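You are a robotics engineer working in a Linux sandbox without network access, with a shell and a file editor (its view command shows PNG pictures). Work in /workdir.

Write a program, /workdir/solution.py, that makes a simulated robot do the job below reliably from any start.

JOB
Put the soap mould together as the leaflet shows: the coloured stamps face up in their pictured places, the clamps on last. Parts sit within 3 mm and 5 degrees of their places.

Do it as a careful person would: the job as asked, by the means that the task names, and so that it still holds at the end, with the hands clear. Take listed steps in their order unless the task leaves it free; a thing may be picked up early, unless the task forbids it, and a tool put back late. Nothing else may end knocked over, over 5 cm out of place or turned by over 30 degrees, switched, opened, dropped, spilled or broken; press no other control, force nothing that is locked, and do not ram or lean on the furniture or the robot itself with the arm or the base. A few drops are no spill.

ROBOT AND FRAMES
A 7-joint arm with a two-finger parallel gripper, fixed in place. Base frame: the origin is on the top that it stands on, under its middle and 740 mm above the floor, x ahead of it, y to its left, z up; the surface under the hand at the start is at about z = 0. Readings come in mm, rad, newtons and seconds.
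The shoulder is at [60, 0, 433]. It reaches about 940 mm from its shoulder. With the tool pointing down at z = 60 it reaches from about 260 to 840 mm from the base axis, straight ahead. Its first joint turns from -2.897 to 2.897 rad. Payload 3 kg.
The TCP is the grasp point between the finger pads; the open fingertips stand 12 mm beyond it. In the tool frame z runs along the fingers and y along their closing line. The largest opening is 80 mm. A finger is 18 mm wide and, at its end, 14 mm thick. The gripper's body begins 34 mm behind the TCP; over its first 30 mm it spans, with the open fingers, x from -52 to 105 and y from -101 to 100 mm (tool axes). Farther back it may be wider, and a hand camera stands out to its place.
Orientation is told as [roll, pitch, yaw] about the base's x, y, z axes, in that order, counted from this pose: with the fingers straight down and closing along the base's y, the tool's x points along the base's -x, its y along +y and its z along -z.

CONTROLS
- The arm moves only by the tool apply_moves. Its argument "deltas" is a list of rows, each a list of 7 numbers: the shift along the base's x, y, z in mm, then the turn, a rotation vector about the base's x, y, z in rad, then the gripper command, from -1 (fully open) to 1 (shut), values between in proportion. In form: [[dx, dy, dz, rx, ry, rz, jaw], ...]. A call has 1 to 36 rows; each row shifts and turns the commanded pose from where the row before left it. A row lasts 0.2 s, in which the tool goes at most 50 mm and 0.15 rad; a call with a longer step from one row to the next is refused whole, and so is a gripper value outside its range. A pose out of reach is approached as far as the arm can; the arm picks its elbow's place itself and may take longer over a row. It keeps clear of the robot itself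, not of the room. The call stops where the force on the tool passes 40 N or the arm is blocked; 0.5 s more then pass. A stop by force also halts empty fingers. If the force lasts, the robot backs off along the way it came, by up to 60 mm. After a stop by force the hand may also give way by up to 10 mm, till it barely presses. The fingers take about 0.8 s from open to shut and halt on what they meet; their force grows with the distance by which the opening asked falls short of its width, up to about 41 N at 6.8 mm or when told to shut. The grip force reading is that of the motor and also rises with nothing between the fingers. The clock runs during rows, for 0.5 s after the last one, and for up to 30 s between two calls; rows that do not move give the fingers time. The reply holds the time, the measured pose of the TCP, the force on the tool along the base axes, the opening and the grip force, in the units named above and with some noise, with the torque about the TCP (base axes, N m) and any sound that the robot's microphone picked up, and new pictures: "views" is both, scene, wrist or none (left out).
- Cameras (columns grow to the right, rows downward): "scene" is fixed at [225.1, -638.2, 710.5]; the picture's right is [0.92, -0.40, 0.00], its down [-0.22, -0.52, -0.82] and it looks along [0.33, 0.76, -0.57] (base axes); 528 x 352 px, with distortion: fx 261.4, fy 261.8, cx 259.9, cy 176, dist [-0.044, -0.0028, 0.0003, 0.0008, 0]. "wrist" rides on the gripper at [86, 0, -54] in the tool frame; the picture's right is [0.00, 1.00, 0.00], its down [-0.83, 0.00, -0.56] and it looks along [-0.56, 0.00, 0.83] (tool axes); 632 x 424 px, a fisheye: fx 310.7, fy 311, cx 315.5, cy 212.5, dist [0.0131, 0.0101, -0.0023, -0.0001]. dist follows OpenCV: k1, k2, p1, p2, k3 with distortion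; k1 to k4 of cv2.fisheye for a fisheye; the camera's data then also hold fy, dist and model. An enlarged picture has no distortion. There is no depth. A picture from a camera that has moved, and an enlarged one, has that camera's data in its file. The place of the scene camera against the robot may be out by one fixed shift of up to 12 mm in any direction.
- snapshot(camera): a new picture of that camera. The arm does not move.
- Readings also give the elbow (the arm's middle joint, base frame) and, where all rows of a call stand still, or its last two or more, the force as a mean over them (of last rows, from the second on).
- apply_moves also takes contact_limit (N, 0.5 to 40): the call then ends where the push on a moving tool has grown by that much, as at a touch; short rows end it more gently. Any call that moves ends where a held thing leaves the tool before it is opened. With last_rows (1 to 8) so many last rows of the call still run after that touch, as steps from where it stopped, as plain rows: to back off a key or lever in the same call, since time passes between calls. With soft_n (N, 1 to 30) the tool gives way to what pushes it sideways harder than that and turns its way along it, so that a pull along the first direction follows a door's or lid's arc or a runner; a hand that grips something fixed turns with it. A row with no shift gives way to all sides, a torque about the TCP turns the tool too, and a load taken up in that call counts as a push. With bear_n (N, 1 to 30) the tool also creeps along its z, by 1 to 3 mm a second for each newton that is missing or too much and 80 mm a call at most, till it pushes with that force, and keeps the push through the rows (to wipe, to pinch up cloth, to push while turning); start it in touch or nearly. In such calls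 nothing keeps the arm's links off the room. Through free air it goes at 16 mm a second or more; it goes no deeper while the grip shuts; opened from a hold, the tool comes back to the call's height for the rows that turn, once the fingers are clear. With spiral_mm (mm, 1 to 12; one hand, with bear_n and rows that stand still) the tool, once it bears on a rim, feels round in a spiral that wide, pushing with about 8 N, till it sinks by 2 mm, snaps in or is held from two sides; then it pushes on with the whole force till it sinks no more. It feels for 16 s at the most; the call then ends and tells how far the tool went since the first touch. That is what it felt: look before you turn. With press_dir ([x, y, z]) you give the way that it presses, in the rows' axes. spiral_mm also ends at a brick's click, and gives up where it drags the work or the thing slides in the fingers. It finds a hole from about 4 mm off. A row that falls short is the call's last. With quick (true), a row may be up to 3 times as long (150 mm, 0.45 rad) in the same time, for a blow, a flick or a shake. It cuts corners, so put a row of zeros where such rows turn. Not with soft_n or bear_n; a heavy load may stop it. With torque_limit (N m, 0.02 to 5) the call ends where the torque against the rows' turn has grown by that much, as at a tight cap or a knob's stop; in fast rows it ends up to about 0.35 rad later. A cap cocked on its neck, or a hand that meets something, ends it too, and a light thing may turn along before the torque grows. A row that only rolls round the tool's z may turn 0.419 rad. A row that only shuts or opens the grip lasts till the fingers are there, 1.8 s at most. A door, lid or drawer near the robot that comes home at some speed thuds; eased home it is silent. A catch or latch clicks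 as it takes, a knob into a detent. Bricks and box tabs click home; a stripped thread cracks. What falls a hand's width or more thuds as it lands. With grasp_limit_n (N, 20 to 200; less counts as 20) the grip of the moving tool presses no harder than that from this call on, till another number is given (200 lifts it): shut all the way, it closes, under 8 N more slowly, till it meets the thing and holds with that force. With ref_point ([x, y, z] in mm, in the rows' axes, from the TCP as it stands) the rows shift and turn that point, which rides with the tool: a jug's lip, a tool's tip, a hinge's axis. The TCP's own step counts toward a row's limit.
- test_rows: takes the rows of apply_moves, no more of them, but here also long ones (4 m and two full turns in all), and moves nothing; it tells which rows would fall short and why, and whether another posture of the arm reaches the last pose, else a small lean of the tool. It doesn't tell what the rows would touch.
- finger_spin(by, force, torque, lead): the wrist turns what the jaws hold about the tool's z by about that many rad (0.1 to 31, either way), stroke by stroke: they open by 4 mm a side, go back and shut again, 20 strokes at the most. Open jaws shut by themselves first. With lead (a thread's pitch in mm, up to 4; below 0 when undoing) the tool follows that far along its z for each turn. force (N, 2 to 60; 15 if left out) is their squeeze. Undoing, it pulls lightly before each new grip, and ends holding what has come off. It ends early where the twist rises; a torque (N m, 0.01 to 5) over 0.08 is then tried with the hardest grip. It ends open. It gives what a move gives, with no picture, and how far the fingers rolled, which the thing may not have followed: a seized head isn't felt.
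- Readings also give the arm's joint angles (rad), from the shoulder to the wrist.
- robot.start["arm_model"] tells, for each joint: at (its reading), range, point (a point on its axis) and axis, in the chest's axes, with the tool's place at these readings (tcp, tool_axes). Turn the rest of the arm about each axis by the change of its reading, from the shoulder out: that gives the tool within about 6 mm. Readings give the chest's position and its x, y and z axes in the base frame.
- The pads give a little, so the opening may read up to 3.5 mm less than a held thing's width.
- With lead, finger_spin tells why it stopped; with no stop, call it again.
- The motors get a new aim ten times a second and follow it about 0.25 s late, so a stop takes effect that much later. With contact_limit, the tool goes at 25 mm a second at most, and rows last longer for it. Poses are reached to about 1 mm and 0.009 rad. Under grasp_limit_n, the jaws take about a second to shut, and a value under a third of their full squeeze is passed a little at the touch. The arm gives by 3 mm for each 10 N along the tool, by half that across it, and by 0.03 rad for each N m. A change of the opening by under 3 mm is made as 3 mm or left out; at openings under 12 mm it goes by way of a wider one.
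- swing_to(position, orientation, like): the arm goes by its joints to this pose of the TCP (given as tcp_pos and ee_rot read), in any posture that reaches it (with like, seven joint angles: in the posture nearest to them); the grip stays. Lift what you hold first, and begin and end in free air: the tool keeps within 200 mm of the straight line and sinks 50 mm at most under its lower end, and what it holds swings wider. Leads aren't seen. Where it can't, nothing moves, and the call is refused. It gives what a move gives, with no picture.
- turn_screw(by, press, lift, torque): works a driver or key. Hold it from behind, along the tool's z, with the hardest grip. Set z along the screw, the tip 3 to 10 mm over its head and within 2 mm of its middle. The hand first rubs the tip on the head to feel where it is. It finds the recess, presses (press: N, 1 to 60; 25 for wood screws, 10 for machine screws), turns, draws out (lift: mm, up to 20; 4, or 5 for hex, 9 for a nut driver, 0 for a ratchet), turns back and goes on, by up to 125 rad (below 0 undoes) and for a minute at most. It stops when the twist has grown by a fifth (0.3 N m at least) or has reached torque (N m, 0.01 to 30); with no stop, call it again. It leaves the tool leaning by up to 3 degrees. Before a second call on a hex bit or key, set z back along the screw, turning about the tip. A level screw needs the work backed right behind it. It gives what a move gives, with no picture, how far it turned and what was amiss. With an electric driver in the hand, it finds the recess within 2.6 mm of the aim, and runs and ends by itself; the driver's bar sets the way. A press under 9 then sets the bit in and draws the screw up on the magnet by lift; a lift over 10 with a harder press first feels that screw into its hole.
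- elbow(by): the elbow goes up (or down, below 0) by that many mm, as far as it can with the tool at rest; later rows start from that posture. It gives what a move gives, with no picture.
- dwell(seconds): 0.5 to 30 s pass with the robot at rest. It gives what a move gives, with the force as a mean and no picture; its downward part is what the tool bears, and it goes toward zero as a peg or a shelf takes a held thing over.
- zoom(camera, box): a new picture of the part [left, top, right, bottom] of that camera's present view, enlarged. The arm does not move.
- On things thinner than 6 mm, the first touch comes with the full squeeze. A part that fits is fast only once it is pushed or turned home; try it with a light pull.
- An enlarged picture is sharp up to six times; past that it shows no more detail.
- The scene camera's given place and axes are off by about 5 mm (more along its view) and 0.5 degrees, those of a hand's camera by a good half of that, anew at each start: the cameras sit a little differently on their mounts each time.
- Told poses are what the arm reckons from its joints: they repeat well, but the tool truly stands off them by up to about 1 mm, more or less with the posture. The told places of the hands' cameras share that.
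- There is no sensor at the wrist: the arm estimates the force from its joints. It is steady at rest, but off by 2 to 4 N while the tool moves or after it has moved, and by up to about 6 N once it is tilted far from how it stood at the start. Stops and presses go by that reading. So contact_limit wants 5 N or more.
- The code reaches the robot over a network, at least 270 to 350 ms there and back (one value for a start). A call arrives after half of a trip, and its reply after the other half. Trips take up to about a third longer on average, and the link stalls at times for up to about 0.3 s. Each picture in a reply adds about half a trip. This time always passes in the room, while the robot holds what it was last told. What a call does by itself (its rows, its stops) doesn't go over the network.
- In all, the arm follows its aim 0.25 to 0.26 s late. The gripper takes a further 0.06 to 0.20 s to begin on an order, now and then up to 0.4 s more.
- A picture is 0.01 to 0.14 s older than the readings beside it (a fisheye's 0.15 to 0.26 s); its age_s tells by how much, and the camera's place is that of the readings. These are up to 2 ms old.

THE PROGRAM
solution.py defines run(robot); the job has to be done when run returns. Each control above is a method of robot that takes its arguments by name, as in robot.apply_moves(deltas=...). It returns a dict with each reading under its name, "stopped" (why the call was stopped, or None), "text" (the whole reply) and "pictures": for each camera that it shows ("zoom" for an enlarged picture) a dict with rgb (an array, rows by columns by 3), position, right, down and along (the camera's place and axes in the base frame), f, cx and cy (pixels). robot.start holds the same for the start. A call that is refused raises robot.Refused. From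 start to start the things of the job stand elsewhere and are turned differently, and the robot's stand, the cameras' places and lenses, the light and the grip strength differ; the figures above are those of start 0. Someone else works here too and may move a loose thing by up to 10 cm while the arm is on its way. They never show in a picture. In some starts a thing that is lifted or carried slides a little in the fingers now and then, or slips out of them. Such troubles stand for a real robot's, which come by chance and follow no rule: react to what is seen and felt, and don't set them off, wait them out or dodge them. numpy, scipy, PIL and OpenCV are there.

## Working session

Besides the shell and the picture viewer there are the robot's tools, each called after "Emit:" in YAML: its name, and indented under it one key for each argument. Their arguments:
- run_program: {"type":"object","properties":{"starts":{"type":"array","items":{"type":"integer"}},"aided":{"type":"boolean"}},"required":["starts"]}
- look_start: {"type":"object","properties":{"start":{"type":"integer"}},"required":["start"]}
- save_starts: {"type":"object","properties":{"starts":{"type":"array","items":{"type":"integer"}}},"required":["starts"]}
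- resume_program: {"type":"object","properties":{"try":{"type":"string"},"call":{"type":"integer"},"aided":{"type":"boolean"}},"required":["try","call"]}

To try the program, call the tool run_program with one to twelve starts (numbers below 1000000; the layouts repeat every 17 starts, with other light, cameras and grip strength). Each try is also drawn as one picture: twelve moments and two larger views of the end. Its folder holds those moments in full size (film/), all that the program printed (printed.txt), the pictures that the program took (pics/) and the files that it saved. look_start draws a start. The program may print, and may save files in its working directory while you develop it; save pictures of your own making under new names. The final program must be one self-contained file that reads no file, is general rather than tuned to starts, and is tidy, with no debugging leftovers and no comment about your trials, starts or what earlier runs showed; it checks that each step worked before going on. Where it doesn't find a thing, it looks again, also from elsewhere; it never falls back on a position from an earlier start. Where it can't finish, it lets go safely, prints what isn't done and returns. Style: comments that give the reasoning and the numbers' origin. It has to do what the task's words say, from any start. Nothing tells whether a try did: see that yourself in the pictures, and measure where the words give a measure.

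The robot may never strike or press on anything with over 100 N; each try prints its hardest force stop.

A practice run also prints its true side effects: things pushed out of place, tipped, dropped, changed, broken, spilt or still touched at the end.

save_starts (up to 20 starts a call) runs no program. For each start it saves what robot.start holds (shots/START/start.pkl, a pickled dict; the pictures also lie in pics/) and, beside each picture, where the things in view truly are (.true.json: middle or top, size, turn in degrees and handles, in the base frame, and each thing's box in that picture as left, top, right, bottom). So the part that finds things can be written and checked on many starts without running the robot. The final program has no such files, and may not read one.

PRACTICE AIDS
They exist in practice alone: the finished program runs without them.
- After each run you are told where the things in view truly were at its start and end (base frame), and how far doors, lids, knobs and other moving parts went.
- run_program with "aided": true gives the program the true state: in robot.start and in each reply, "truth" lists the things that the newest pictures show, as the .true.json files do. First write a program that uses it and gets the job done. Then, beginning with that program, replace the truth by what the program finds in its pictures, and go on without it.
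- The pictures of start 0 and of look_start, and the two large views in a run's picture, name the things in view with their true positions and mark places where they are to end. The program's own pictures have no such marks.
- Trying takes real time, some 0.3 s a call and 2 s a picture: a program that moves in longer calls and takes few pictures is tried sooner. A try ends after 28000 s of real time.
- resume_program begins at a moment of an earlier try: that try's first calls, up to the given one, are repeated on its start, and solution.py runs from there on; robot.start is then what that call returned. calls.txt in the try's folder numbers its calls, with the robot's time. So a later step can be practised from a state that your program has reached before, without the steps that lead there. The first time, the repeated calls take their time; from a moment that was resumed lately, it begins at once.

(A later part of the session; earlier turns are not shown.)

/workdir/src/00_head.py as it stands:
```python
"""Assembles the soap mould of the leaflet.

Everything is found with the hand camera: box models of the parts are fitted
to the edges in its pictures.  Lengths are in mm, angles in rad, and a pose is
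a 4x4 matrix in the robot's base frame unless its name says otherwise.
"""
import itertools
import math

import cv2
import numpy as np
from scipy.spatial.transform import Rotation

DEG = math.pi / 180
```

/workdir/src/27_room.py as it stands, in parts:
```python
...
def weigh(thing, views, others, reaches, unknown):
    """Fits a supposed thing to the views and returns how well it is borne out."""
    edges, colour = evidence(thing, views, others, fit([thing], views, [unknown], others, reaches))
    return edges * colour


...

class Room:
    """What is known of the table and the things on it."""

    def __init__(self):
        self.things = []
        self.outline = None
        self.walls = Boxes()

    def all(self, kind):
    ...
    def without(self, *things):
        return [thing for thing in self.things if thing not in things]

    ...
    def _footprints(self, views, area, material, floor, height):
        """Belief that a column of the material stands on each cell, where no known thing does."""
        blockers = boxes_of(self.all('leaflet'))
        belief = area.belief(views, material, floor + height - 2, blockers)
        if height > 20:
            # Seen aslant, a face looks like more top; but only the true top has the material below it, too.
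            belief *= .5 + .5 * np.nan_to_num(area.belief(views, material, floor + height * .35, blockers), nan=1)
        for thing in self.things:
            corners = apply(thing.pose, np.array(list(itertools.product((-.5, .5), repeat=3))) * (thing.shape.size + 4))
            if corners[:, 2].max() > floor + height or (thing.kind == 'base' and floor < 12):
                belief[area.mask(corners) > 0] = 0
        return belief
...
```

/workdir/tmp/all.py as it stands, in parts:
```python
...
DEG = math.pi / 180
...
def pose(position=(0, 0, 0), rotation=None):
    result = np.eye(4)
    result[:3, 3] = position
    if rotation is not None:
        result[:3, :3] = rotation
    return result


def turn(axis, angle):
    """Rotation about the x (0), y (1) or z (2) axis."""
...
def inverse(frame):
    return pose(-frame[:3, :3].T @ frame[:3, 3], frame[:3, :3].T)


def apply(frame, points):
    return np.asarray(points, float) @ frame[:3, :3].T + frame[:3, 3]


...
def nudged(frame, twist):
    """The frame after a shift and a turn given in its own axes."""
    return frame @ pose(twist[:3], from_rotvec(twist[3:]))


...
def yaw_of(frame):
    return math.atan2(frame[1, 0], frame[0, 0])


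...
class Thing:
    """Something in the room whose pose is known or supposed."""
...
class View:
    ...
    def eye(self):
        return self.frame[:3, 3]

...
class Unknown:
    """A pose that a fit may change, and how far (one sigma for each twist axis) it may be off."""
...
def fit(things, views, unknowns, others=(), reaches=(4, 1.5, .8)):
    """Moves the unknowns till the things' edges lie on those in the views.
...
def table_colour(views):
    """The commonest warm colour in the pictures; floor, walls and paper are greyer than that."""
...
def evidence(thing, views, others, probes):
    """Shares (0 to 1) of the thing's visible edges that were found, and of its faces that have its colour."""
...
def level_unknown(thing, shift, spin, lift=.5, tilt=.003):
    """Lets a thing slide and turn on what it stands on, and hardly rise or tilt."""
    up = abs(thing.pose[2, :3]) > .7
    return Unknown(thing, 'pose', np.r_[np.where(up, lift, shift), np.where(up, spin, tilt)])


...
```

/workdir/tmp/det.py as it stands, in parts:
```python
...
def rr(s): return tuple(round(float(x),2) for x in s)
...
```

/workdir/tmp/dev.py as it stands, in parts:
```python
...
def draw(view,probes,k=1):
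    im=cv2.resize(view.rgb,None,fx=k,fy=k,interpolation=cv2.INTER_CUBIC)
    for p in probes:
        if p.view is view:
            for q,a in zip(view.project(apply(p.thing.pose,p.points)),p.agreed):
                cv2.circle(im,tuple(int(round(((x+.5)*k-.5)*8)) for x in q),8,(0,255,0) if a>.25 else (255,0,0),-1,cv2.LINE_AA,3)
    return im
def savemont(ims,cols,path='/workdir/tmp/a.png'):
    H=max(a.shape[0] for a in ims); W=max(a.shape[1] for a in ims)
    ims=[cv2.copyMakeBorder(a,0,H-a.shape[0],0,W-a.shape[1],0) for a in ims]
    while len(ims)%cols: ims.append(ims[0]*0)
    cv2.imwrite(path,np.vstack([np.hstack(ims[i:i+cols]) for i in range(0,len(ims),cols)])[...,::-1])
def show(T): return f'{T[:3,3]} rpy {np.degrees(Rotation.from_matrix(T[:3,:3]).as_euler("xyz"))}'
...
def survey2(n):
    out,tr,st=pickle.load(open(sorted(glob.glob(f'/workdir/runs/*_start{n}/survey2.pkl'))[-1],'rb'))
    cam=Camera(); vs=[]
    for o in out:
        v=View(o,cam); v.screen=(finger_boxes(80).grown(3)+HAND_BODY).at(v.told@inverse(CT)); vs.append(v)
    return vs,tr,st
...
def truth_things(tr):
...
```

```bash
cd /workdir; cat tmp/dev.py tmp/det.py tmp/job.py tmp/par.sh; cat tmp/o1.txt tmp/o2.txt | head -80
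```

```text
import glob,json,sys,time,pickle,os
exec(compile(''.join(open(f).read() for f in sorted(glob.glob('/workdir/src/*.py'))),'/workdir/tmp/all.py','exec'))
open('/workdir/tmp/all.py','w').write(''.join(open(f).read() for f in sorted(glob.glob('/workdir/src/*.py'))))
np.set_printoptions(precision=2,suppress=True,linewidth=170)
def loadpic(path):
    path=path.replace('.png','')
    d=json.load(open(path+'.json')); d={k:(np.array(v) if isinstance(v,list) else v) for k,v in d.items()}
    d['rgb']=cv2.imread(path+'.png')[...,::-1].copy(); return d
def draw(view,probes,k=1):
    im=cv2.resize(view.rgb,None,fx=k,fy=k,interpolation=cv2.INTER_CUBIC)
    for p in probes:
        if p.view is view:
            for q,a in zip(view.project(apply(p.thing.pose,p.points)),p.agreed):
                cv2.circle(im,tuple(int(round(((x+.5)*k-.5)*8)) for x in q),8,(0,255,0) if a>.25 else (255,0,0),-1,cv2.LINE_AA,3)
    return im
def savemont(ims,cols,path='/workdir/tmp/a.png'):
    H=max(a.shape[0] for a in ims); W=max(a.shape[1] for a in ims)
    ims=[cv2.copyMakeBorder(a,0,H-a.shape[0],0,W-a.shape[1],0) for a in ims]
    while len(ims)%cols: ims.append(ims[0]*0)
    cv2.imwrite(path,np.vstack([np.hstack(ims[i:i+cols]) for i in range(0,len(ims),cols)])[...,::-1])
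def show(T): return f'{T[:3,3]} rpy {np.degrees(Rotation.from_matrix(T[:3,:3]).as_euler("xyz"))}'
CT=pose([86,0,-54],np.array([[0,1,0],[-.8272,0,-.5619],[-.5619,0,.8272]]).T)
def mkview(f,cam,w=80):
    v=View(loadpic(f),cam); v.screen=(finger_boxes(w).grown(2)+HAND_BODY).at(v.told@inverse(CT)); return v
def dims(things,views,U,others=(),reach=1.8,pix=False):
    "joint linear solve for plane offsets (symmetric in x)"
    probes=[]
    for t in things:
        bl=boxes_of(o for o in (*things,*others) if o is not t)
        probes+=[p for p in (EdgeProbe(t,v,bl,reach) for v in views) if p.count]
    idx={id(u.owner):6*n for n,u in enumerate(U)}; N=6*len(U); keys={}; ent=[]; r0=0; rows=[]
    for p in probes:
        w=apply(p.thing.pose,p.points); b=np.zeros((p.count,N)); v=p.view
        for o,f,s in((p.thing,p.thing.pose,1),(v.camera,v.frame,-1),(v,v.told@v.error,-1)):
            if id(o) in idx: b[:,idx[id(o)]:idx[id(o)]+6]=s*p.jacobian(f,w)
        rows.append(b); sl=p.slope@p.thing.pose[:3,:3]; E=p.thing.shape.edge_ends[p.edge]
        for i in range(p.count):
            for k in range(3):
                if E[i,0,k]==E[i,1,k]:
                    c=E[i,0,k]; sg=np.sign(c) if k==0 else 1
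                    ent.append((r0+i,keys.setdefault((p.thing.kind,'xyz'[k],round(c*sg,2)),len(keys)),sl[i,k]*sg))
            if pix and v.lens.get('model'):
                for k in range(2): ent.append((r0+i,keys.setdefault(('pix','uv'[k],0),len(keys)),p.normal[i,k]))
        r0+=p.count
    J=np.zeros((r0,N+len(keys))); J[:,:N]=np.concatenate(rows)
    for r,c,v in ent: J[r,N+c]+=v
    off,st=(np.concatenate(x) for x in zip(*(p.peaks() for p in probes)))
    sc=np.concatenate([p.scale for p in probes]); sh=np.concatenate([p.share for p in probes]); nz=np.hypot(.35,.12*sc)
    K=np.r_[np.concatenate([u.sigma for u in U])**-2.,np.ones(len(keys))*2]; x=np.zeros(J.shape[1])
    dr=np.r_[np.concatenate([twist_between(u.prior,u.value) for u in U]),np.zeros(len(keys))]
    for g in np.geomspace(reach/1.5,.15,15):
        bel=st*np.exp(-.5*((off-(J@x)[:,None])/np.hypot(g*sc,nz)[:,None])**2); b=bel.argmax(1)[:,None]
        w=np.take_along_axis(bel,b,1)[:,0]*sh/nz**2; tg=np.take_along_axis(off,b,1)[:,0]
        x=np.linalg.solve(J.T@(w[:,None]*J)+np.diag(K),J.T@(w*tg)-K*dr)
    last=None
    for k in sorted(keys):
        if k[:2]!=last: print('\n',*k[:2],end=': '); last=k[:2]
        print(f'{k[2]}>{k[2]+x[N+keys[k]]:.2f}',end=' ')
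    print()
    return x[:N].reshape(-1,6)
def survey(n):
    out,tr,st=pickle.load(open(sorted(glob.glob(f'/workdir/runs/*_start{n}/survey.pkl'))[0],'rb'))
    cam=Camera(); vs=[]
    for o in out:
        v=View(o,cam); v.screen=(finger_boxes(80).grown(3)+HAND_BODY).at(v.told@inverse(CT)); vs.append(v)
    return vs,tr,st
def survey2(n):
    out,tr,st=pickle.load(open(sorted(glob.glob(f'/workdir/runs/*_start{n}/survey2.pkl'))[-1],'rb'))
    cam=Camera(); vs=[]
    for o in out:
        v=View(o,cam); v.screen=(finger_boxes(80).grown(3)+HAND_BODY).at(v.told@inverse(CT)); vs.append(v)
    return vs,tr,st
def tri(obs):
    from scipy.optimize import least_squares
    r=least_squares(lambda p:np.concatenate([v.project(p)-np.array(q) for v,q in obs]),[200,0,50]); return r.x,abs(r.fun).max()
def truth_things(tr):
    out=[]
    for t in tr:
        nm=t['name']; T=pose(t['centre'],turn(2,t['yaw']*DEG)); col=None
        if 'stamp' in nm: k='stamp'; col=nm.split()[0]; T[2,3]=5.5; T=T@pose((0,0,0),turn(2,90*DEG))
        elif 'base' in nm: k='base'
        elif 'rest' in nm: k='long rest' if t['size'][1]>200 else 'short rest'
        elif 'leaflet' in nm:
            if 'leaflet' not in SHAPES: continue
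            k='leaflet'; T=pose(t['centre'][:2]+[0],T[:3,:3])@pose((0,-96.5,0))@LEAFLET_LEAN
        elif nm in('long divider','short divider'): k=nm
        else: k=nm.split()[-1]
        if k not in SHAPES: continue
        if t.get('tilt',0)>45 and k!='stamp': T=T@pose((0,0,0),turn(0,90*DEG))
        if not any(o.kind==k and np.linalg.norm(o.pose[:3,3]-T[:3,3])<8 for o in out): out.append(Thing(k,T,col))
    return out
exec(open('/workdir/tmp/dev.py').read())
def err(t,th):
    c=[o for o in th if o.kind==t.kind and o.colour==t.colour]
    if not c: return 999,0
    o=min(c,key=lambda o:np.linalg.norm(o.pose[:3,3]-t.pose[:3,3]))
    return float(np.linalg.norm(o.pose[:3,3]-t.pose[:3,3])),float(np.degrees(np.arccos(min(1,abs(o.pose[:3,0]@t.pose[:3,0]) if t.kind not in('base','long rest','short rest','leaflet') else o.pose[:3,0]@t.pose[:3,0]))))
def rr(s): return tuple(round(float(x),2) for x in s)
for n in map(int,sys.argv[1:]):
    vs,tr,st=survey2(n); th=truth_things(tr); t0=time.time(); REJECTED.clear()
    cam=vs[0].camera; cam.table=table_colour(vs[:11])
    R=Room(); R.find_table(vs[:11]); R.find_leaflet(vs[:11]); b=R.find_base(vs[:11]); e0=err(b,th)
    ch=vs[11:]+best_views(b,vs[:11],R.things,3)
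    pr=fit([b],ch,[level_unknown(b,5,.02,1),Unknown(cam,'offset',[2,2,2,.006,.006,.006])]+[Unknown(v,'error',[.3,.3,.3,.0007,.0007,.0007]) for v in ch],R.without(b),(6,3,1.5,1))
    t1=time.time()
    R.find_parts(vs,R.area(),[3],[2]); t2=time.time(); R.find_rests(vs); t3=time.time()
    if R.missing: R.find_parts(vs,R.area(),[0],[1])
    E=[(t.name,*err(t,th),getattr(t,'score',(1,1))) for t in R.things]
    print(n%17,f'{t1-t0:.0f} {t2-t1:.0f} {t3-t2:.0f}s',rr(e0),rr(evidence(b,ch,[],pr)),show(cam.offset),len(R.things),'missing',R.missing,'\n   bad',[(e[0],round(e[1]),round(e[2]),rr(e[3])) for e in E if e[1]>3 or e[2]>2.5],
      '\n   low',[(e[0],rr(e[3])) for e in sorted(E,key=lambda e:np.prod(e[3]))[:2]],'false',[(t.name,rr(t.score)) for t in sorted(REJECTED,key=lambda t:-np.prod(t.score)) if err(t,th)[0]>15 and t.hull.gap(boxes_of(R.things))>-4][:2],flush=True)
import pickle
def run(robot):
    a=Arm(robot)
    up=shifted(a.tool,[0,0,max(0,400-a.tool[2,3])]); a.move(up)
    out=[];truth={}
    P=[(360,b,38) for b in (85,50,17,-17,-50,-85)]+[(560,b,16) for b in (-60,-25,10,45,78)]
    for r,b,p in P:
        T=tool_pose(from_polar(r,b*DEG,400),b*DEG,p*DEG)
        a.swing(T,a.model.solve(T)); a.follow([T],views='wrist')
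        out.append(a.reply['pictures']['wrist'])
        for t in a.reply['truth']: truth[t['name'],tuple(t['centre'])]=t
    for t in robot.start['truth']: truth[t['name'],tuple(t['centre'])]=t
    B=np.array([t for t in truth.values() if 'base' in t['name']][0]['centre']); r,b=polar(B)
    for tw in (-90,0,90,180):
        R=turn(2,b+tw*DEG)@turn(1,14*DEG)
        for d in range(0,200,20):
            eye=B+np.array([0,0,300])-turn(2,b+tw*DEG)@np.array([70,0,0])+d*np.array([math.cos(b),math.sin(b),0])
            T=pose((0,0,0),R@TOOL_DOWN); T[:3,3]=eye-T[:3,:3]@np.array([86,0,-54]); q=a.model.solve(T)
            if q is not None and abs(q[2])<.4 and polar(T[:3,3])[0]>300: break
        try: a.swing(T,q)
        except Exception as e: print(tw,str(e)[:150]); continue
        a.follow([T],views='wrist'); out.append(a.reply['pictures']['wrist'])
    pickle.dump((out,list(truth.values()),robot.start),open('survey2.pkl','wb'))
#!/bin/bash
# par.sh script args... : runs half of the args in each of two processes
export OMP_NUM_THREADS=1 OPENBLAS_NUM_THREADS=1
s=$1; shift; a=("$@"); h=$(( (${#a[@]}+1)/2 ))
python3 $s "${a[@]:0:$h}" > /workdir/tmp/o1.txt 2>&1 &
python3 $s "${a[@]:$h}" > /workdir/tmp/o2.txt 2>&1; wait; cat /workdir/tmp/o1.txt /workdir/tmp/o2.txt
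1 2 3 1s (7.82, 0.42) (0.64, 0.92) [2.01 2.85 2.02] rpy [-0.07  0.    0.11] 19 missing [] 
   bad [('leaflet', 11, 0, (1.0, 1.0)), ('base', 4, 0, (1.0, 1.0)), ('orange stamp', 5, 0, (0.76, 0.94)), ('yellow stamp', 4, 1, (0.76, 0.92)), ('purple stamp', 4, 0, (0.76, 0.92)), ('green stamp', 3, 0, (0.78, 0.88)), ('end', 5, 1, (0.63, 0.78)), ('short divider', 11, 0, (0.56, 0.75)), ('clamp', 5, 0, (0.63, 0.62)), ('end', 7, 1, (0.52, 0.73)), ('clamp', 4, 1, (0.59, 0.61)), ('long divider', 5, 1, (0.43, 0.67)), ('side', 3, 0, (0.52, 0.53)), ('side', 4, 1, (0.38, 0.58)), ('long rest', 999, 0, (1.0, 1.0)), ('short rest', 3, 0, (1.0, 1.0))] 
   low [('side', (0.38, 0.58)), ('short divider', (0.37, 0.67))] false [('short divider', (0.36, 0.6)), ('long divider', (0.33, 0.62))]
3 2 3 1s (1.86, 0.27) (0.62, 0.91) [ 1.16 -0.53 -4.29] rpy [-0.21 -0.01 -0.02] 19 missing [] 
   bad [('leaflet', 5, 1, (1.0, 1.0)), ('green stamp', 4, 1, (0.81, 0.85)), ('clamp', 3, 1, (0.68, 0.57)), ('short divider', 3, 0, (0.42, 0.82)), ('long divider', 6, 2, (0.49, 0.66)), ('long rest', 1, 180, (1.0, 1.0))] 
   low [('side', (0.41, 0.67)), ('long divider', (0.49, 0.66))] false [('short divider', (0.19, 0.6))]
5 2 4 1s (1.88, 0.15) (0.64, 0.91) [0.62 2.23 1.97] rpy [ 0.31 -0.3  -0.35] 16 missing [('short divider', None), ('short divider', None)] 
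   bad [('leaflet', 7, 0, (1.0, 1.0)), ('end', 4, 1, (0.47, 0.76)), ('long divider', 7, 0, (0.46, 0.71)), ('end', 5, 1, (0.45, 0.68)), ('long rest', 1, 180, (1.0, 1.0))] 
   low [('side', (0.23, 0.57)), ('end', (0.45, 0.68))] false [('short divider', (0.12, 0.6))]
7 2 3 1s (5.83, 0.05) (0.55, 0.92) [ 2.44  0.28 -0.94] rpy [-0.13 -0.06  0.36] 17 missing [('side', None)] 
   bad [('leaflet', 5, 1, (1.0, 1.0)), ('base', 5, 0, (1.0, 1.0)), ('orange stamp', 4, 1, (0.64, 0.81)), ('pink stamp', 4, 0, (0.56, 0.87)), ('short divider', 3, 1, (0.57, 0.73)), ('clamp', 5, 1, (0.46, 0.68)), ('side', 13, 1, (0.46, 0.68)), ('end', 589, 19, (0.53, 0.57)), ('clamp', 16, 1, (0.42, 0.59)), ('long divider', 648, 15, (0.24, 0.56)), ('short divider', 345, 4, (0.28, 0.79))] 
   low [('long divider', (0.24, 0.56)), ('short divider', (0.28, 0.79))] false [('side', (0.08, 0.27)), ('side', (0.03, 0.22))]
8 2 3 0s (2.89, 0.3) (0.65, 0.86) [ 1.32 -1.48 -2.95] rpy [ 0.22 -0.38 -0.13] 15 missing [('long divider', None), ('short divider', None), ('short divider', None)] 
   bad [('clamp', 8, 2, (0.51, 0.64)), ('long rest', 1, 180, (1.0, 1.0))] 
   low [('side', (0.41, 0.66)), ('clamp', (0.51, 0.64))] false [('long divider', (0.14, 0.58)), ('short divider', (0.14, 0.59))]
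10 2 3 1s (8.58, 0.07) (0.45, 0.79) [-0.68 -4.34 -1.77] rpy [-0.56  0.2   0.35] 17 missing [('side', None)] 
   bad [('leaflet', 8, 1, (1.0, 1.0)), ('base', 8, 0, (1.0, 1.0)), ('yellow stamp', 9, 1, (0.71, 0.75)), ('pink stamp', 7, 1, (0.57, 0.86)), ('green stamp', 9, 3, (0.61, 0.81)), ('blue stamp', 13, 0, (0.54, 0.85)), ('orange stamp', 9, 1, (0.44, 0.67)), ('clamp', 6, 0, (0.47, 0.56)), ('end', 8, 1, (0.4, 0.56)), ('purple stamp', 6, 1, (0.32, 0.64)), ('short divider', 485, 89, (0.34, 0.59)), ('end', 394, 22, (0.42, 0.47)), ('long divider', 1087, 85, (0.33, 0.59)), ('short divider', 11, 1, (0.38, 0.49)), ('clamp', 7, 0, (0.33, 0.52)), ('side', 14, 1, (0.27, 0.44)), ('short rest', 2, 180, (1.0, 1.0))] 
   low [('side', (0.27, 0.44)), ('clamp', (0.33, 0.52))] false [('long divider', (0.25, 0.49)), ('clamp', (0.22, 0.34))]
12 2 3 0s (6.18, 0.24) (0.54, 0.88) [-2.06  0.03 -2.01] rpy [-0.23  0.17 -0.03] 18 missing [] 
   bad [('leaflet', 8, 0, (1.0, 1.0)), ('base', 4, 0, (1.0, 1.0)), ('orange stamp', 5, 1, (0.78, 0.85)), ('green stamp', 4, 0, (0.73, 0.84)), ('yellow stamp', 4, 1, (0.77, 0.76)), ('short divider', 4, 0, (0.55, 0.73)), ('blue stamp', 3, 1, (0.48, 0.8)), ('purple stamp', 4, 1, (0.51, 0.72)), ('pink stamp', 4, 0, (0.43, 0.84)), ('end', 4, 0, (0.45, 0.72)), ('side', 3, 1, (0.39, 0.56)), ('end', 3, 0, (0.38, 0.58)), ('clamp', 14, 2, (0.31, 0.55)), ('clamp', 12, 1, (0.32, 0.52)), ('side', 7, 2, (0.26, 0.53)), ('short rest', 4, 0, (1.0, 1.0)), ('long divider', 560, 8, (0.33, 0.74)), ('short divider', 346, 60, (0.34, 0.53))] 
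   low [('side', (0.26, 0.53)), ('clamp', (0.32, 0.52))] false [('short divider', (0.19, 0.78)), ('long divider', (0.26, 0.52))]
13 2 3 1s (6.66, 0.48) (0.53, 0.9) [-0.81  1.81  2.95] rpy [ 0.25 -0.21 -0.44] 19 missing [] 
   bad [('leaflet', 6, 1, (1.0, 1.0)), ('base', 3, 0, (1.0, 1.0)), ('green stamp', 5, 0, (0.64, 0.88)), ('pink stamp', 5, 0, (0.64, 0.82)), ('clamp', 3, 1, (0.72, 0.64)), ('blue stamp', 4, 0, (0.51, 0.83)), ('orange stamp', 14, 1, (0.43, 0.88)), ('short divider', 5, 0, (0.48, 0.77)), ('end', 4, 1, (0.48, 0.76)), ('end', 3, 0, (0.47, 0.74)), ('purple stamp', 12, 2, (0.41, 0.82)), ('yellow stamp', 5, 1, (0.44, 0.75)), ('side', 5, 0, (0.46, 0.61)), ('long divider', 661, 13, (0.39, 0.66)), ('short divider', 15, 0, (0.39, 0.53)), ('long rest', 999, 0, (1.0, 1.0)), ('short rest', 3, 0, (1.0, 1.0))] 
   low [('side', (0.35, 0.57)), ('short divider', (0.39, 0.53))] false [('short divider', (0.15, 0.56))]
16 2 3 1s (5.53, 0.3) (0.53, 0.89) [-2.17  1.65 -1.53] rpy [-0.01  0.07 -0.59] 17 missing [] 
   bad [('leaflet', 6, 1, (1.0, 1.0)), ('base', 5, 0, (1.0, 1.0)), ('blue stamp', 6, 1, (0.75, 0.91)), ('green stamp', 5, 2, (0.73, 0.8)), ('pink stamp', 5, 1, (0.57, 0.83)), ('orange stamp', 6, 2, (0.51, 0.81)), ('purple stamp', 5, 1, (0.47, 0.72)), ('clamp', 9, 1, (0.52, 0.6)), ('end', 4, 0, (0.35, 0.54)), ('side', 7, 1, (0.36, 0.49)), ('short divider', 607, 6, (0.32, 0.53)), ('clamp', 9, 2, (0.27, 0.57)), ('side', 4, 1, (0.27, 0.51)), ('long divider', 572, 9, (0.23, 0.66))] 
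   low [('side', (0.27, 0.51)), ('clamp', (0.27, 0.57))] false [('short divider', (0.16, 0.59))]
```

View /workdir/start0/pics/000_scene.png

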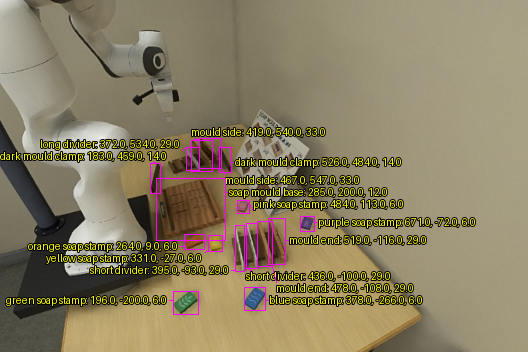

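```bash
cd /workdir; cat > tmp/t1.py <<'E'
exec(open('/workdir/tmp/dev.py').read())
n=int(sys.argv[1])
vs,tr,st=survey2(n); th=truth_things(tr)
cam=vs[0].camera; cam.table=table_colour(vs[:11])
b=[t for t in th if t.kind=='base'][0]; print(show(b.pose)); print([t for t in tr if 'base' in t['name']])
ims=[]
for v in vs[11:]:
    bb=Thing('base',b.pose.copy())
    pr=fit([bb],[v],[Unknown(bb,'pose',[8,8,8,.01,.01,.01])],[],(10,6,3,1.5,1))
    print(show(bb.pose),evidence(bb,[v],[],pr), v.lens.get('age_s'))
    ims.append(draw(v,pr,1.5 if 0 else 1))
savemont([cv2.resize(i,None,fx=1.4,fy=1.4) for i in ims],2)
E
python3 tmp/t1.py 44
```

```text
[285. 100.  12.] rpy [  0.   0. -90.]
[{'name': 'soap mould base', 'centre': [285.0, 100.0, 12.0], 'size': [280.0, 217.0, 24.0], 'yaw': -90.0, 'tilt': 0, 'foot_top_z': [0.0, 24.0]}]
[278.98 102.76  11.86] rpy [ -0.06   0.32 -89.94] (np.float64(0.6519306308276865), np.float64(0.825603835915505)) 0.182
[281.08  94.63  11.99] rpy [ -0.17  -0.02 -89.96] (np.float64(0.6589900623049142), np.float64(0.8994466281326835)) 0.18
[289.55  96.76  12.1 ] rpy [  0.43  -0.07 -90.  ] (np.float64(0.6767823684882693), np.float64(0.8470972545796245)) 0.171
[287.07 105.08  11.7 ] rpy [  0.11   0.4  -90.01] (np.float64(0.6353878425842902), np.float64(0.6943151747280835)) 0.186
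```

View /workdir/tmp/a.png

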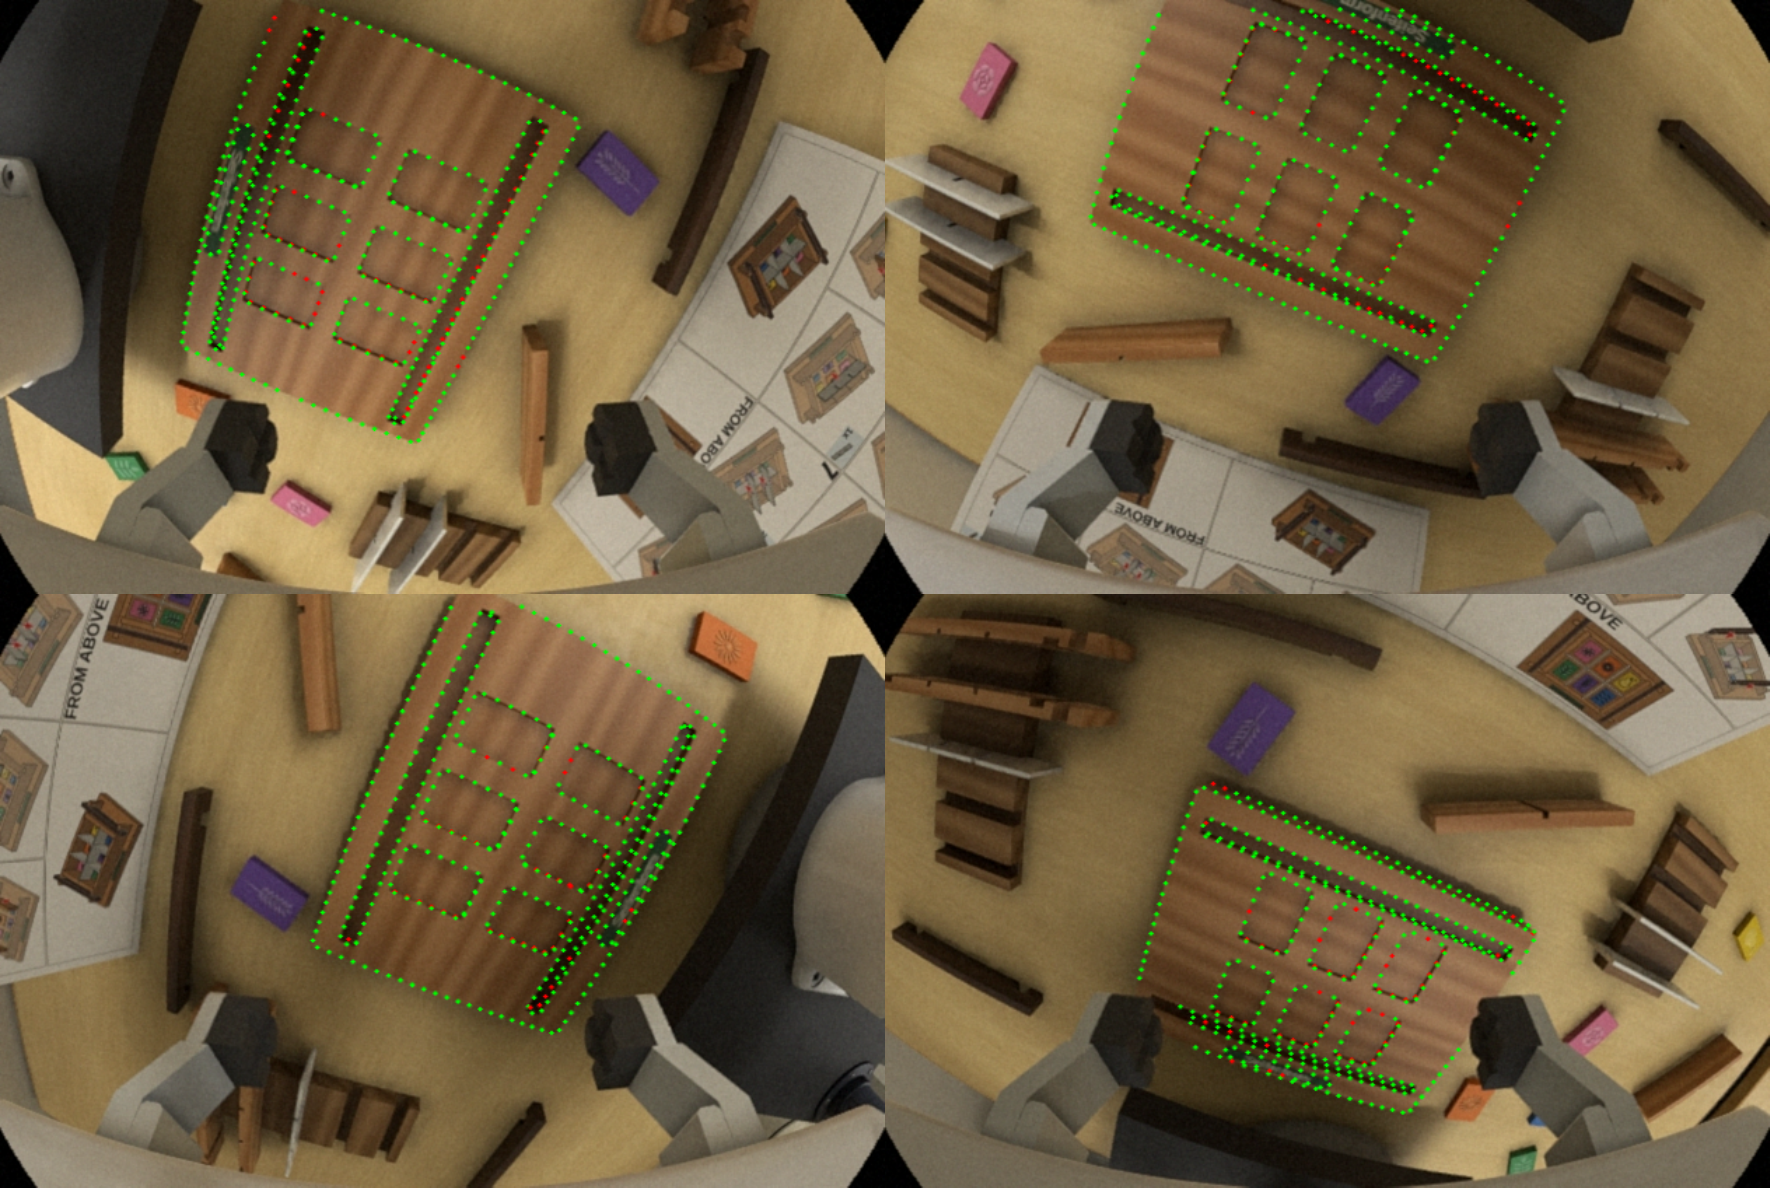

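```bash
cd /workdir; python3 - <<'E'
import re
p='src/00_head.py'; s=open(p).read()
s=s.replace("from scipy.spatial","from scipy.optimize import least_squares\nfrom scipy.spatial"); open(p,'w').write(s)
p='src/27_room.py'; s=open(p).read()
s=s.replace('''class Room:''','''def corners_of(shape, margin=0.0):
    return np.array(list(itertools.product((-.5, .5), repeat=3))) * (shape.size + 2 * margin)


def calibrate(base, views, others):
    """Finds how the camera truly sits, from views of the base with the hand turned in different ways.

    The mount is off by several mm, more than the base's edges lie apart.  So the base is first
    found in each view by itself, and the mount that makes those places agree starts the joint fit.
    """
    camera, corners, sightings = views[0].camera, corners_of(base.shape), []
    for view in views:
        trials = [Thing('base', nudged(base.pose, [x, y, 0, 0, 0, 0])) for x, y in ((0, 0), (6, 6), (-6, 6), (6, -6), (-6, -6))]
        scores = [weigh(trial, [view], others, (10, 5, 2.5, 1.2), Unknown(trial, 'pose', [8, 8, 8, .01, .01, .01]))
                  for trial in trials]
        sightings.append((view.told, apply(inverse(view.frame) @ trials[np.argmax(scores)].pose, corners)))
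    mount_sigma = np.array([3, 3, 4, .007, .007, .007])

    def misses(twists):
        mount, place = nudged(np.eye(4), twists[:6] * mount_sigma), nudged(base.pose, twists[6:] * [1, 1, 1, 0, 0, .01])
        return np.r_[np.ravel([apply(told @ mount, seen) - apply(place, corners) for told, seen in sightings]),
                     twists[:6], twists[8:11]]

    twists = least_squares(misses, np.zeros(12), loss='soft_l1').x
    mount, place = Unknown(camera, 'offset', mount_sigma), level_unknown(base, 10, .02, .7, .001)
    camera.offset = nudged(np.eye(4), twists[:6] * mount_sigma)
    base.pose = nudged(base.pose, twists[6:] * [1, 1, 1, 0, 0, .01])
    errors = [Unknown(view, 'error', [.3, .3, .3, .0007, .0007, .0007]) for view in views]
    return evidence(base, views, others, fit([base], views, [mount, place] + errors, others, (2, 1.2, .8)))[0]


class Room:''')
s=s.replace("corners = apply(thing.pose, np.array(list(itertools.product((-.5, .5), repeat=3))) * (thing.shape.size + 4))","corners = apply(thing.pose, corners_of(thing.shape, 2))")
open(p,'w').write(s)
p='tmp/det.py'; s=open(p).read()
s=re.sub(r"    pr=fit.*\n","    ev=calibrate(b,ch,R.without(b))\n",s).replace("rr(evidence(b,ch,[],pr))","round(ev,2),b.pose[:3,3]")
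open(p,'w').write(s)
E
tmp/par.sh tmp/det.py 35 37 39 41 42 44 46 47 50
```

```text
1 3 3 1s (7.82, 0.42) 0.64 [284.05 399.64  17.08] [2.12 3.11 1.47] rpy [-0.05 -0.02  0.11] 18 missing [] 
   bad [('leaflet', 11, 0, (1.0, 1.0)), ('base', 5, 0, (1.0, 1.0)), ('orange stamp', 5, 0, (0.76, 0.93)), ('yellow stamp', 5, 1, (0.74, 0.92)), ('green stamp', 4, 0, (0.76, 0.87)), ('purple stamp', 5, 0, (0.7, 0.92)), ('end', 6, 1, (0.62, 0.78)), ('short divider', 12, 0, (0.55, 0.73)), ('clamp', 5, 0, (0.63, 0.63)), ('end', 6, 1, (0.54, 0.73)), ('clamp', 4, 1, (0.59, 0.61)), ('long divider', 5, 1, (0.44, 0.66)), ('side', 4, 1, (0.38, 0.57)), ('short divider', 591, 10, (0.36, 0.59)), ('side', 5, 3, (0.26, 0.5)), ('short rest', 4, 1, (1.0, 1.0))] 
   low [('side', (0.26, 0.5)), ('short divider', (0.36, 0.59))] false [('long divider', (0.31, 0.61)), ('long divider', (0.19, 0.58))]
3 3 3 1s (1.86, 0.27) 0.61 [234.42 250.29  11.85] [ 1.12 -0.46 -4.49] rpy [-0.2  -0.   -0.02] 19 missing [] 
   bad [('leaflet', 5, 1, (1.0, 1.0)), ('green stamp', 4, 0, (0.81, 0.85)), ('clamp', 3, 1, (0.67, 0.58)), ('long divider', 7, 2, (0.5, 0.65))] 
   low [('side', (0.41, 0.67)), ('long divider', (0.5, 0.65))] false [('short divider', (0.16, 0.6))]
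5 3 4 1s (1.88, 0.15) 0.64 [412.94  10.68  13.54] [0.72 2.18 2.27] rpy [ 0.32 -0.31 -0.36] 18 missing [('short divider', None)] 
   bad [('leaflet', 7, 0, (1.0, 1.0)), ('end', 3, 1, (0.46, 0.75)), ('long divider', 7, 0, (0.45, 0.72)), ('end', 4, 1, (0.44, 0.69)), ('short divider', 6, 1, (0.43, 0.64))] 
   low [('side', (0.24, 0.57)), ('short divider', (0.43, 0.64))] false [('short divider', (0.12, 0.61))]
7 3 3 1s (5.83, 0.05) 0.64 [413.44  81.8   13.51] [4.61 0.81 0.6 ] rpy [0.01 0.01 0.05] 17 missing [] 
   bad [('leaflet', 5, 1, (1.0, 1.0)), ('end', 3, 1, (0.41, 0.68)), ('short divider', 522, 3, (0.28, 0.54)), ('short divider', 345, 4, (0.3, 0.74)), ('long divider', 530, 14, (0.28, 0.74))] 
   low [('short divider', (0.28, 0.54)), ('long divider', (0.28, 0.74))] false [('short divider', (0.1, 0.47))]
8 3 3 1s (2.89, 0.3) 0.65 [342.51 -59.8   11.57] [ 1.37 -1.59 -2.71] rpy [ 0.21 -0.39 -0.12] 18 missing [('short divider', None)] 
   bad [('clamp', 9, 2, (0.52, 0.62))] 
   low [('side', (0.41, 0.66)), ('clamp', (0.52, 0.62))] false [('short divider', (0.14, 0.59))]
10 3 3 1s (8.58, 0.07) 0.63 [284.2   99.83  14.54] [ 2.91  4.4  -0.82] rpy [-0.2   0.11  0.05] 19 missing [] 
   bad [('leaflet', 8, 1, (1.0, 1.0)), ('clamp', 4, 0, (0.71, 0.77)), ('clamp', 3, 0, (0.6, 0.7)), ('short divider', 4, 0, (0.53, 0.72)), ('short divider', 4, 0, (0.52, 0.72)), ('side', 5, 1, (0.51, 0.71)), ('long divider', 4, 0, (0.43, 0.66))] 
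   low [('end', (0.43, 0.63)), ('long divider', (0.43, 0.66))] false [('short divider', (0.17, 0.49))]
12 3 4 1s (6.18, 0.24) 0.64 [483.43  81.2   11.48] [-2.69  2.37 -1.28] rpy [-0.34 -0.04  0.09] 19 missing [] 
   bad [('leaflet', 8, 0, (1.0, 1.0)), ('clamp', 2, 3, (0.54, 0.53)), ('long rest', 999, 0, (1.0, 1.0)), ('short divider', 354, 16, (0.22, 0.82))] 
   low [('short divider', (0.22, 0.82)), ('clamp', (0.54, 0.53))] false [('long divider', (0.39, 0.69)), ('short divider', (0.25, 0.55))]
13 3 3 1s (6.66, 0.48) 0.63 [ 549.61 -134.93   14.71] [-2.77  1.07  1.5 ] rpy [ 0.16 -0.29 -0.36] 19 missing [] 
   bad [('leaflet', 6, 1, (1.0, 1.0)), ('clamp', 3, 1, (0.72, 0.7)), ('end', 5, 0, (0.59, 0.85)), ('end', 6, 0, (0.6, 0.77)), ('side', 3, 0, (0.48, 0.61)), ('long divider', 661, 73, (0.27, 0.73)), ('long rest', 999, 0, (1.0, 1.0))] 
   low [('long divider', (0.27, 0.73)), ('side', (0.48, 0.61))] false [('short divider', (0.37, 0.57))]
16 3 3 1s (5.53, 0.3) 0.63 [284.91 299.44  13.7 ] [-2.34  3.54 -0.23] rpy [-0.1  -0.16 -0.15] 19 missing [] 
   bad [('leaflet', 6, 1, (1.0, 1.0)), ('clamp', 3, 1, (0.57, 0.64)), ('long divider', 3, 0, (0.41, 0.69)), ('side', 4, 1, (0.36, 0.58)), ('long rest', 2, 180, (1.0, 1.0))] 
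   low [('side', (0.36, 0.58)), ('long divider', (0.41, 0.69))] false [('short divider', (0.19, 0.62)), ('long divider', (0.13, 0.58))]
```

```bash
cd /workdir; python3 - <<'E'
p='src/27_room.py'; s=open(p).read()
s=s.replace('''    mount_sigma = np.array([3, 3, 4, .007, .007, .007])

    def misses(twists):
        mount, place = nudged(np.eye(4), twists[:6] * mount_sigma), nudged(base.pose, twists[6:] * [1, 1, 1, 0, 0, .01])
        return np.r_[np.ravel([apply(told @ mount, seen) - apply(place, corners) for told, seen in sightings]),
                     twists[:6], twists[8:11]]

    twists = least_squares(misses, np.zeros(12), loss='soft_l1').x
    mount, place = Unknown(camera, 'offset', mount_sigma), level_unknown(base, 10, .02, .7, .001)
    camera.offset = nudged(np.eye(4), twists[:6] * mount_sigma)
    base.pose = nudged(base.pose, twists[6:] * [1, 1, 1, 0, 0, .01])
''','''    mount_sigma = np.array([3, 3, 4, .007, .007, .007])
    x0, y0, yaw0 = *base.pose[:2, 3], yaw_of(base.pose)

    def poses(values):
        x, y, yaw = values[6:]
        return nudged(np.eye(4), values[:6] * mount_sigma), pose((x0 + x, y0 + y, 12), turn(2, yaw0 + yaw * DEG))

    def misses(values):
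        mount, place = poses(values)
        return np.r_[np.ravel([apply(told @ mount, seen) - apply(place, corners) for told, seen in sightings]), values[:6]]

    mount = Unknown(camera, 'offset', mount_sigma)
    camera.offset, base.pose = poses(least_squares(misses, np.zeros(9), loss='soft_l1').x)
    place = level_unknown(base, 10, .02, .05, .0005)
''')
open(p,'w').write(s)
E
tmp/par.sh tmp/det.py 35 37 39 41 42 44 46 47 50 | grep -v '^   low'; grep -i base tmp/list.txt | head -20
```

```text
1 3 3 1s (7.82, 0.42) 0.64 [283.88 399.54  12.  ] [2.05 1.35 6.22] rpy [-0.09 -0.01  0.18] 18 missing [] 
   bad [('leaflet', 11, 0, (1.0, 1.0)), ('long divider', 607, 10, (0.43, 0.68))] 
3 3 3 1s (1.86, 0.27) 0.61 [234.41 250.33  12.  ] [ 1.15 -0.43 -4.65] rpy [-0.2  -0.01 -0.03] 19 missing [] 
   bad [('leaflet', 5, 1, (1.0, 1.0)), ('green stamp', 4, 0, (0.81, 0.85)), ('clamp', 3, 1, (0.67, 0.59)), ('long divider', 7, 2, (0.49, 0.65)), ('long rest', 1, 180, (1.0, 1.0))] 
5 3 3 1s (1.88, 0.15) 0.64 [412.82  10.74  12.01] [0.54 1.55 3.72] rpy [ 0.28 -0.28 -0.4 ] 19 missing [] 
   bad [('leaflet', 7, 0, (1.0, 1.0)), ('short divider', 5, 1, (0.41, 0.67)), ('long rest', 1, 180, (1.0, 1.0)), ('long divider', 428, 64, (0.25, 0.58))] 
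7 3 3 1s (5.83, 0.05) 0.64 [413.38  81.76  12.  ] [4.69 0.16 2.03] rpy [-0.04 -0.    0.06] 18 missing [] 
   bad [('leaflet', 5, 1, (1.0, 1.0)), ('end', 4, 0, (0.56, 0.72)), ('long divider', 531, 14, (0.28, 0.72))] 
8 3 3 1s (2.89, 0.3) 0.65 [342.49 -59.78  12.  ] [ 1.38 -1.52 -3.15] rpy [ 0.21 -0.39 -0.13] 18 missing [('short divider', None)] 
   bad [('long divider', 3, 1, (0.7, 0.77)), ('clamp', 9, 2, (0.52, 0.64))] 
10 3 3 1s (8.58, 0.07) 0.63 [284.03  99.81  12.01] [2.85 3.28 1.53] rpy [-0.28  0.12  0.1 ] 17 missing [('end', None)] 
   bad [('leaflet', 8, 1, (1.0, 1.0)), ('long divider', 632, 6, (0.5, 0.65))] 
12 3 3 1s (6.18, 0.24) 0.64 [483.45  81.22  12.  ] [-2.72  2.65 -1.76] rpy [-0.32 -0.03  0.08] 19 missing [] 
   bad [('leaflet', 8, 0, (1.0, 1.0)), ('long divider', 8, 1, (0.47, 0.67)), ('clamp', 1, 3, (0.54, 0.53)), ('long rest', 999, 0, (1.0, 1.0)), ('short divider', 353, 16, (0.23, 0.82))] 
13 3 3 1s (6.66, 0.48) 0.63 [ 549.48 -134.95   12.  ] [-2.67  0.24  4.01] rpy [ 0.17 -0.31 -0.34] 19 missing [] 
   bad [('leaflet', 6, 1, (1.0, 1.0)), ('long divider', 661, 73, (0.26, 0.73)), ('long rest', 999, 0, (1.0, 1.0))] 
16 3 3 1s (5.53, 0.3) 0.63 [284.87 299.34  12.  ] [-2.27  2.86  1.36] rpy [-0.15 -0.17 -0.13] 19 missing [] 
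   bad [('leaflet', 6, 1, (1.0, 1.0))] 
   soap mould base [285, 200, 12] [280, 217, 24] -90  
   soap mould base [449, 46, 12] [280, 217, 24] -135  
   soap mould base [235, 350, 12] [280, 217, 24] -90  
   soap mould base [449, 117, 12] [280, 217, 24] -135  
   soap mould base [484, 82, 12] [280, 217, 24] -135  
```

```bash
cd /workdir; sed -n 1,45p tmp/list.txt; grep -n "tilt\| 180 \| 90 *$" tmp/list.txt | head; cat runs/015_start44/calls.txt | head -8
```

```text
== start 0 [288.3, 375.4, 335.7] [0.003, -0.002, -0.004] scene [ 225.1 -638.2  710.5] [ 0.3267  0.7561 -0.5671] 261.4 (352, 528, 3) 310.7 (424, 632, 3) [0.0, -0.0, 432.8]
   blue soap stamp [378, -266, 6] [36, 56, 11] -57  
   dark mould clamp [183, 459, 14] [208, 12, 28] 78  
   dark mould clamp [526, 484, 14] [208, 12, 28] 86  
   green soap stamp [196, -200, 6] [36, 56, 11] -67  
   long divider [372, 534, 29] [172, 4, 46] -82  
   mould end [478, -108, 29] [158, 12, 46] -101  
   mould end [519, -116, 29] [158, 12, 46] -101  
   mould side [419, 540, 33] [254, 12, 54] -82  
   mould side [467, 547, 33] [254, 12, 54] 98  
   orange soap stamp [264, 9, 6] [36, 56, 11] 97  
   pink soap stamp [484, 113, 6] [36, 56, 11] 141  
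   purple soap stamp [671, -72, 6] [36, 56, 11] 134  
   short divider [395, -93, 29] [156, 4, 46] -101  
   short divider [436, -100, 29] [156, 4, 46] -101  
   soap mould base [285, 200, 12] [280, 217, 24] -90  
   yellow soap stamp [331, -27, 6] [36, 56, 11] -4  
== start 1 [418.5, 61.5, 349.4] [0.0, 0.0, 0.0] scene [ 52.1 643.1 705.6] [ 0.1373 -0.4474 -0.8838] 216.2 (352, 528, 3) 310.7 (424, 632, 3) [-0.2, 0.1, 432.9]
   blue soap stamp [221, -32, 6] [36, 56, 11] 38  
   dark mould clamp [102, 721, 14] [208, 12, 28] -113  
   dark mould clamp [324, 717, 20] [208, 12, 28] -83  
   green soap stamp [455, -45, 6] [36, 56, 11] 92  
   long divider [371, 724, 29] [172, 4, 46] -83  
   mould end [477, 330, 23] [158, 12, 46] 117  
   mould end [661, 84, 23] [158, 12, 46] -104  
   mould side [419, 730, 33] [254, 12, 54] -83  
   mould side [467, 736, 33] [254, 12, 54] 97  
   orange soap stamp [303, 143, 6] [36, 56, 11] -88  
   pink soap stamp [335, 84, 6] [36, 56, 11] 74  
   purple soap stamp [582, 17, 6] [36, 56, 11] 147  
   short divider [416, 127, 29] [156, 4, 46] -93  
   short divider [458, 125, 29] [156, 4, 46] -93  
   slotted rest [479, 124, 10] [100, 162, 20] -93  
   yellow soap stamp [357, 209, 6] [36, 56, 11] -176  
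== start 2 [460.2, 149.8, 332.8] [0.0, 0.0, 0.0] scene [ 219.1 -492.8  705.6] [-0.0548  0.4639 -0.8842] 223.4 (352, 528, 3) 310.7 (424, 632, 3) [-0.2, 0.0, 433.0]
   blue soap stamp [197, -147, 6] [36, 56, 11] -147  
   dark mould clamp [648, 232, 20] [208, 12, 28] -144  
   dark mould clamp [676, 193, 20] [208, 12, 28] -144  
   green soap stamp [280, -192, 6] [36, 56, 11] 48  
   long divider [705, 155, 29] [172, 4, 46] -144  
   mould end [398, -154, 23] [158, 12, 46] -41  
   mould end [472, -436, 23] [158, 12, 46] -31  
   mould side [733, 116, 33] [254, 12, 54] -144  
   mould side [762, 78, 33] [254, 12, 54] 36  
   orange soap stamp [213, 45, 6] [36, 56, 11] -164  
59:   mould end [549, -125, 6] [158, 12, 46] -2 90 
61:   mould side [392, 566, 33] [254, 12, 54] 90  
1 1.1 s apply_moves
2 4.5 s swing_to
3 5.5 s apply_moves
4 7.8 s swing_to
5 8.8 s apply_moves
6 10.9 s swing_to
7 11.9 s apply_moves
8 14.0 s swing_to
```

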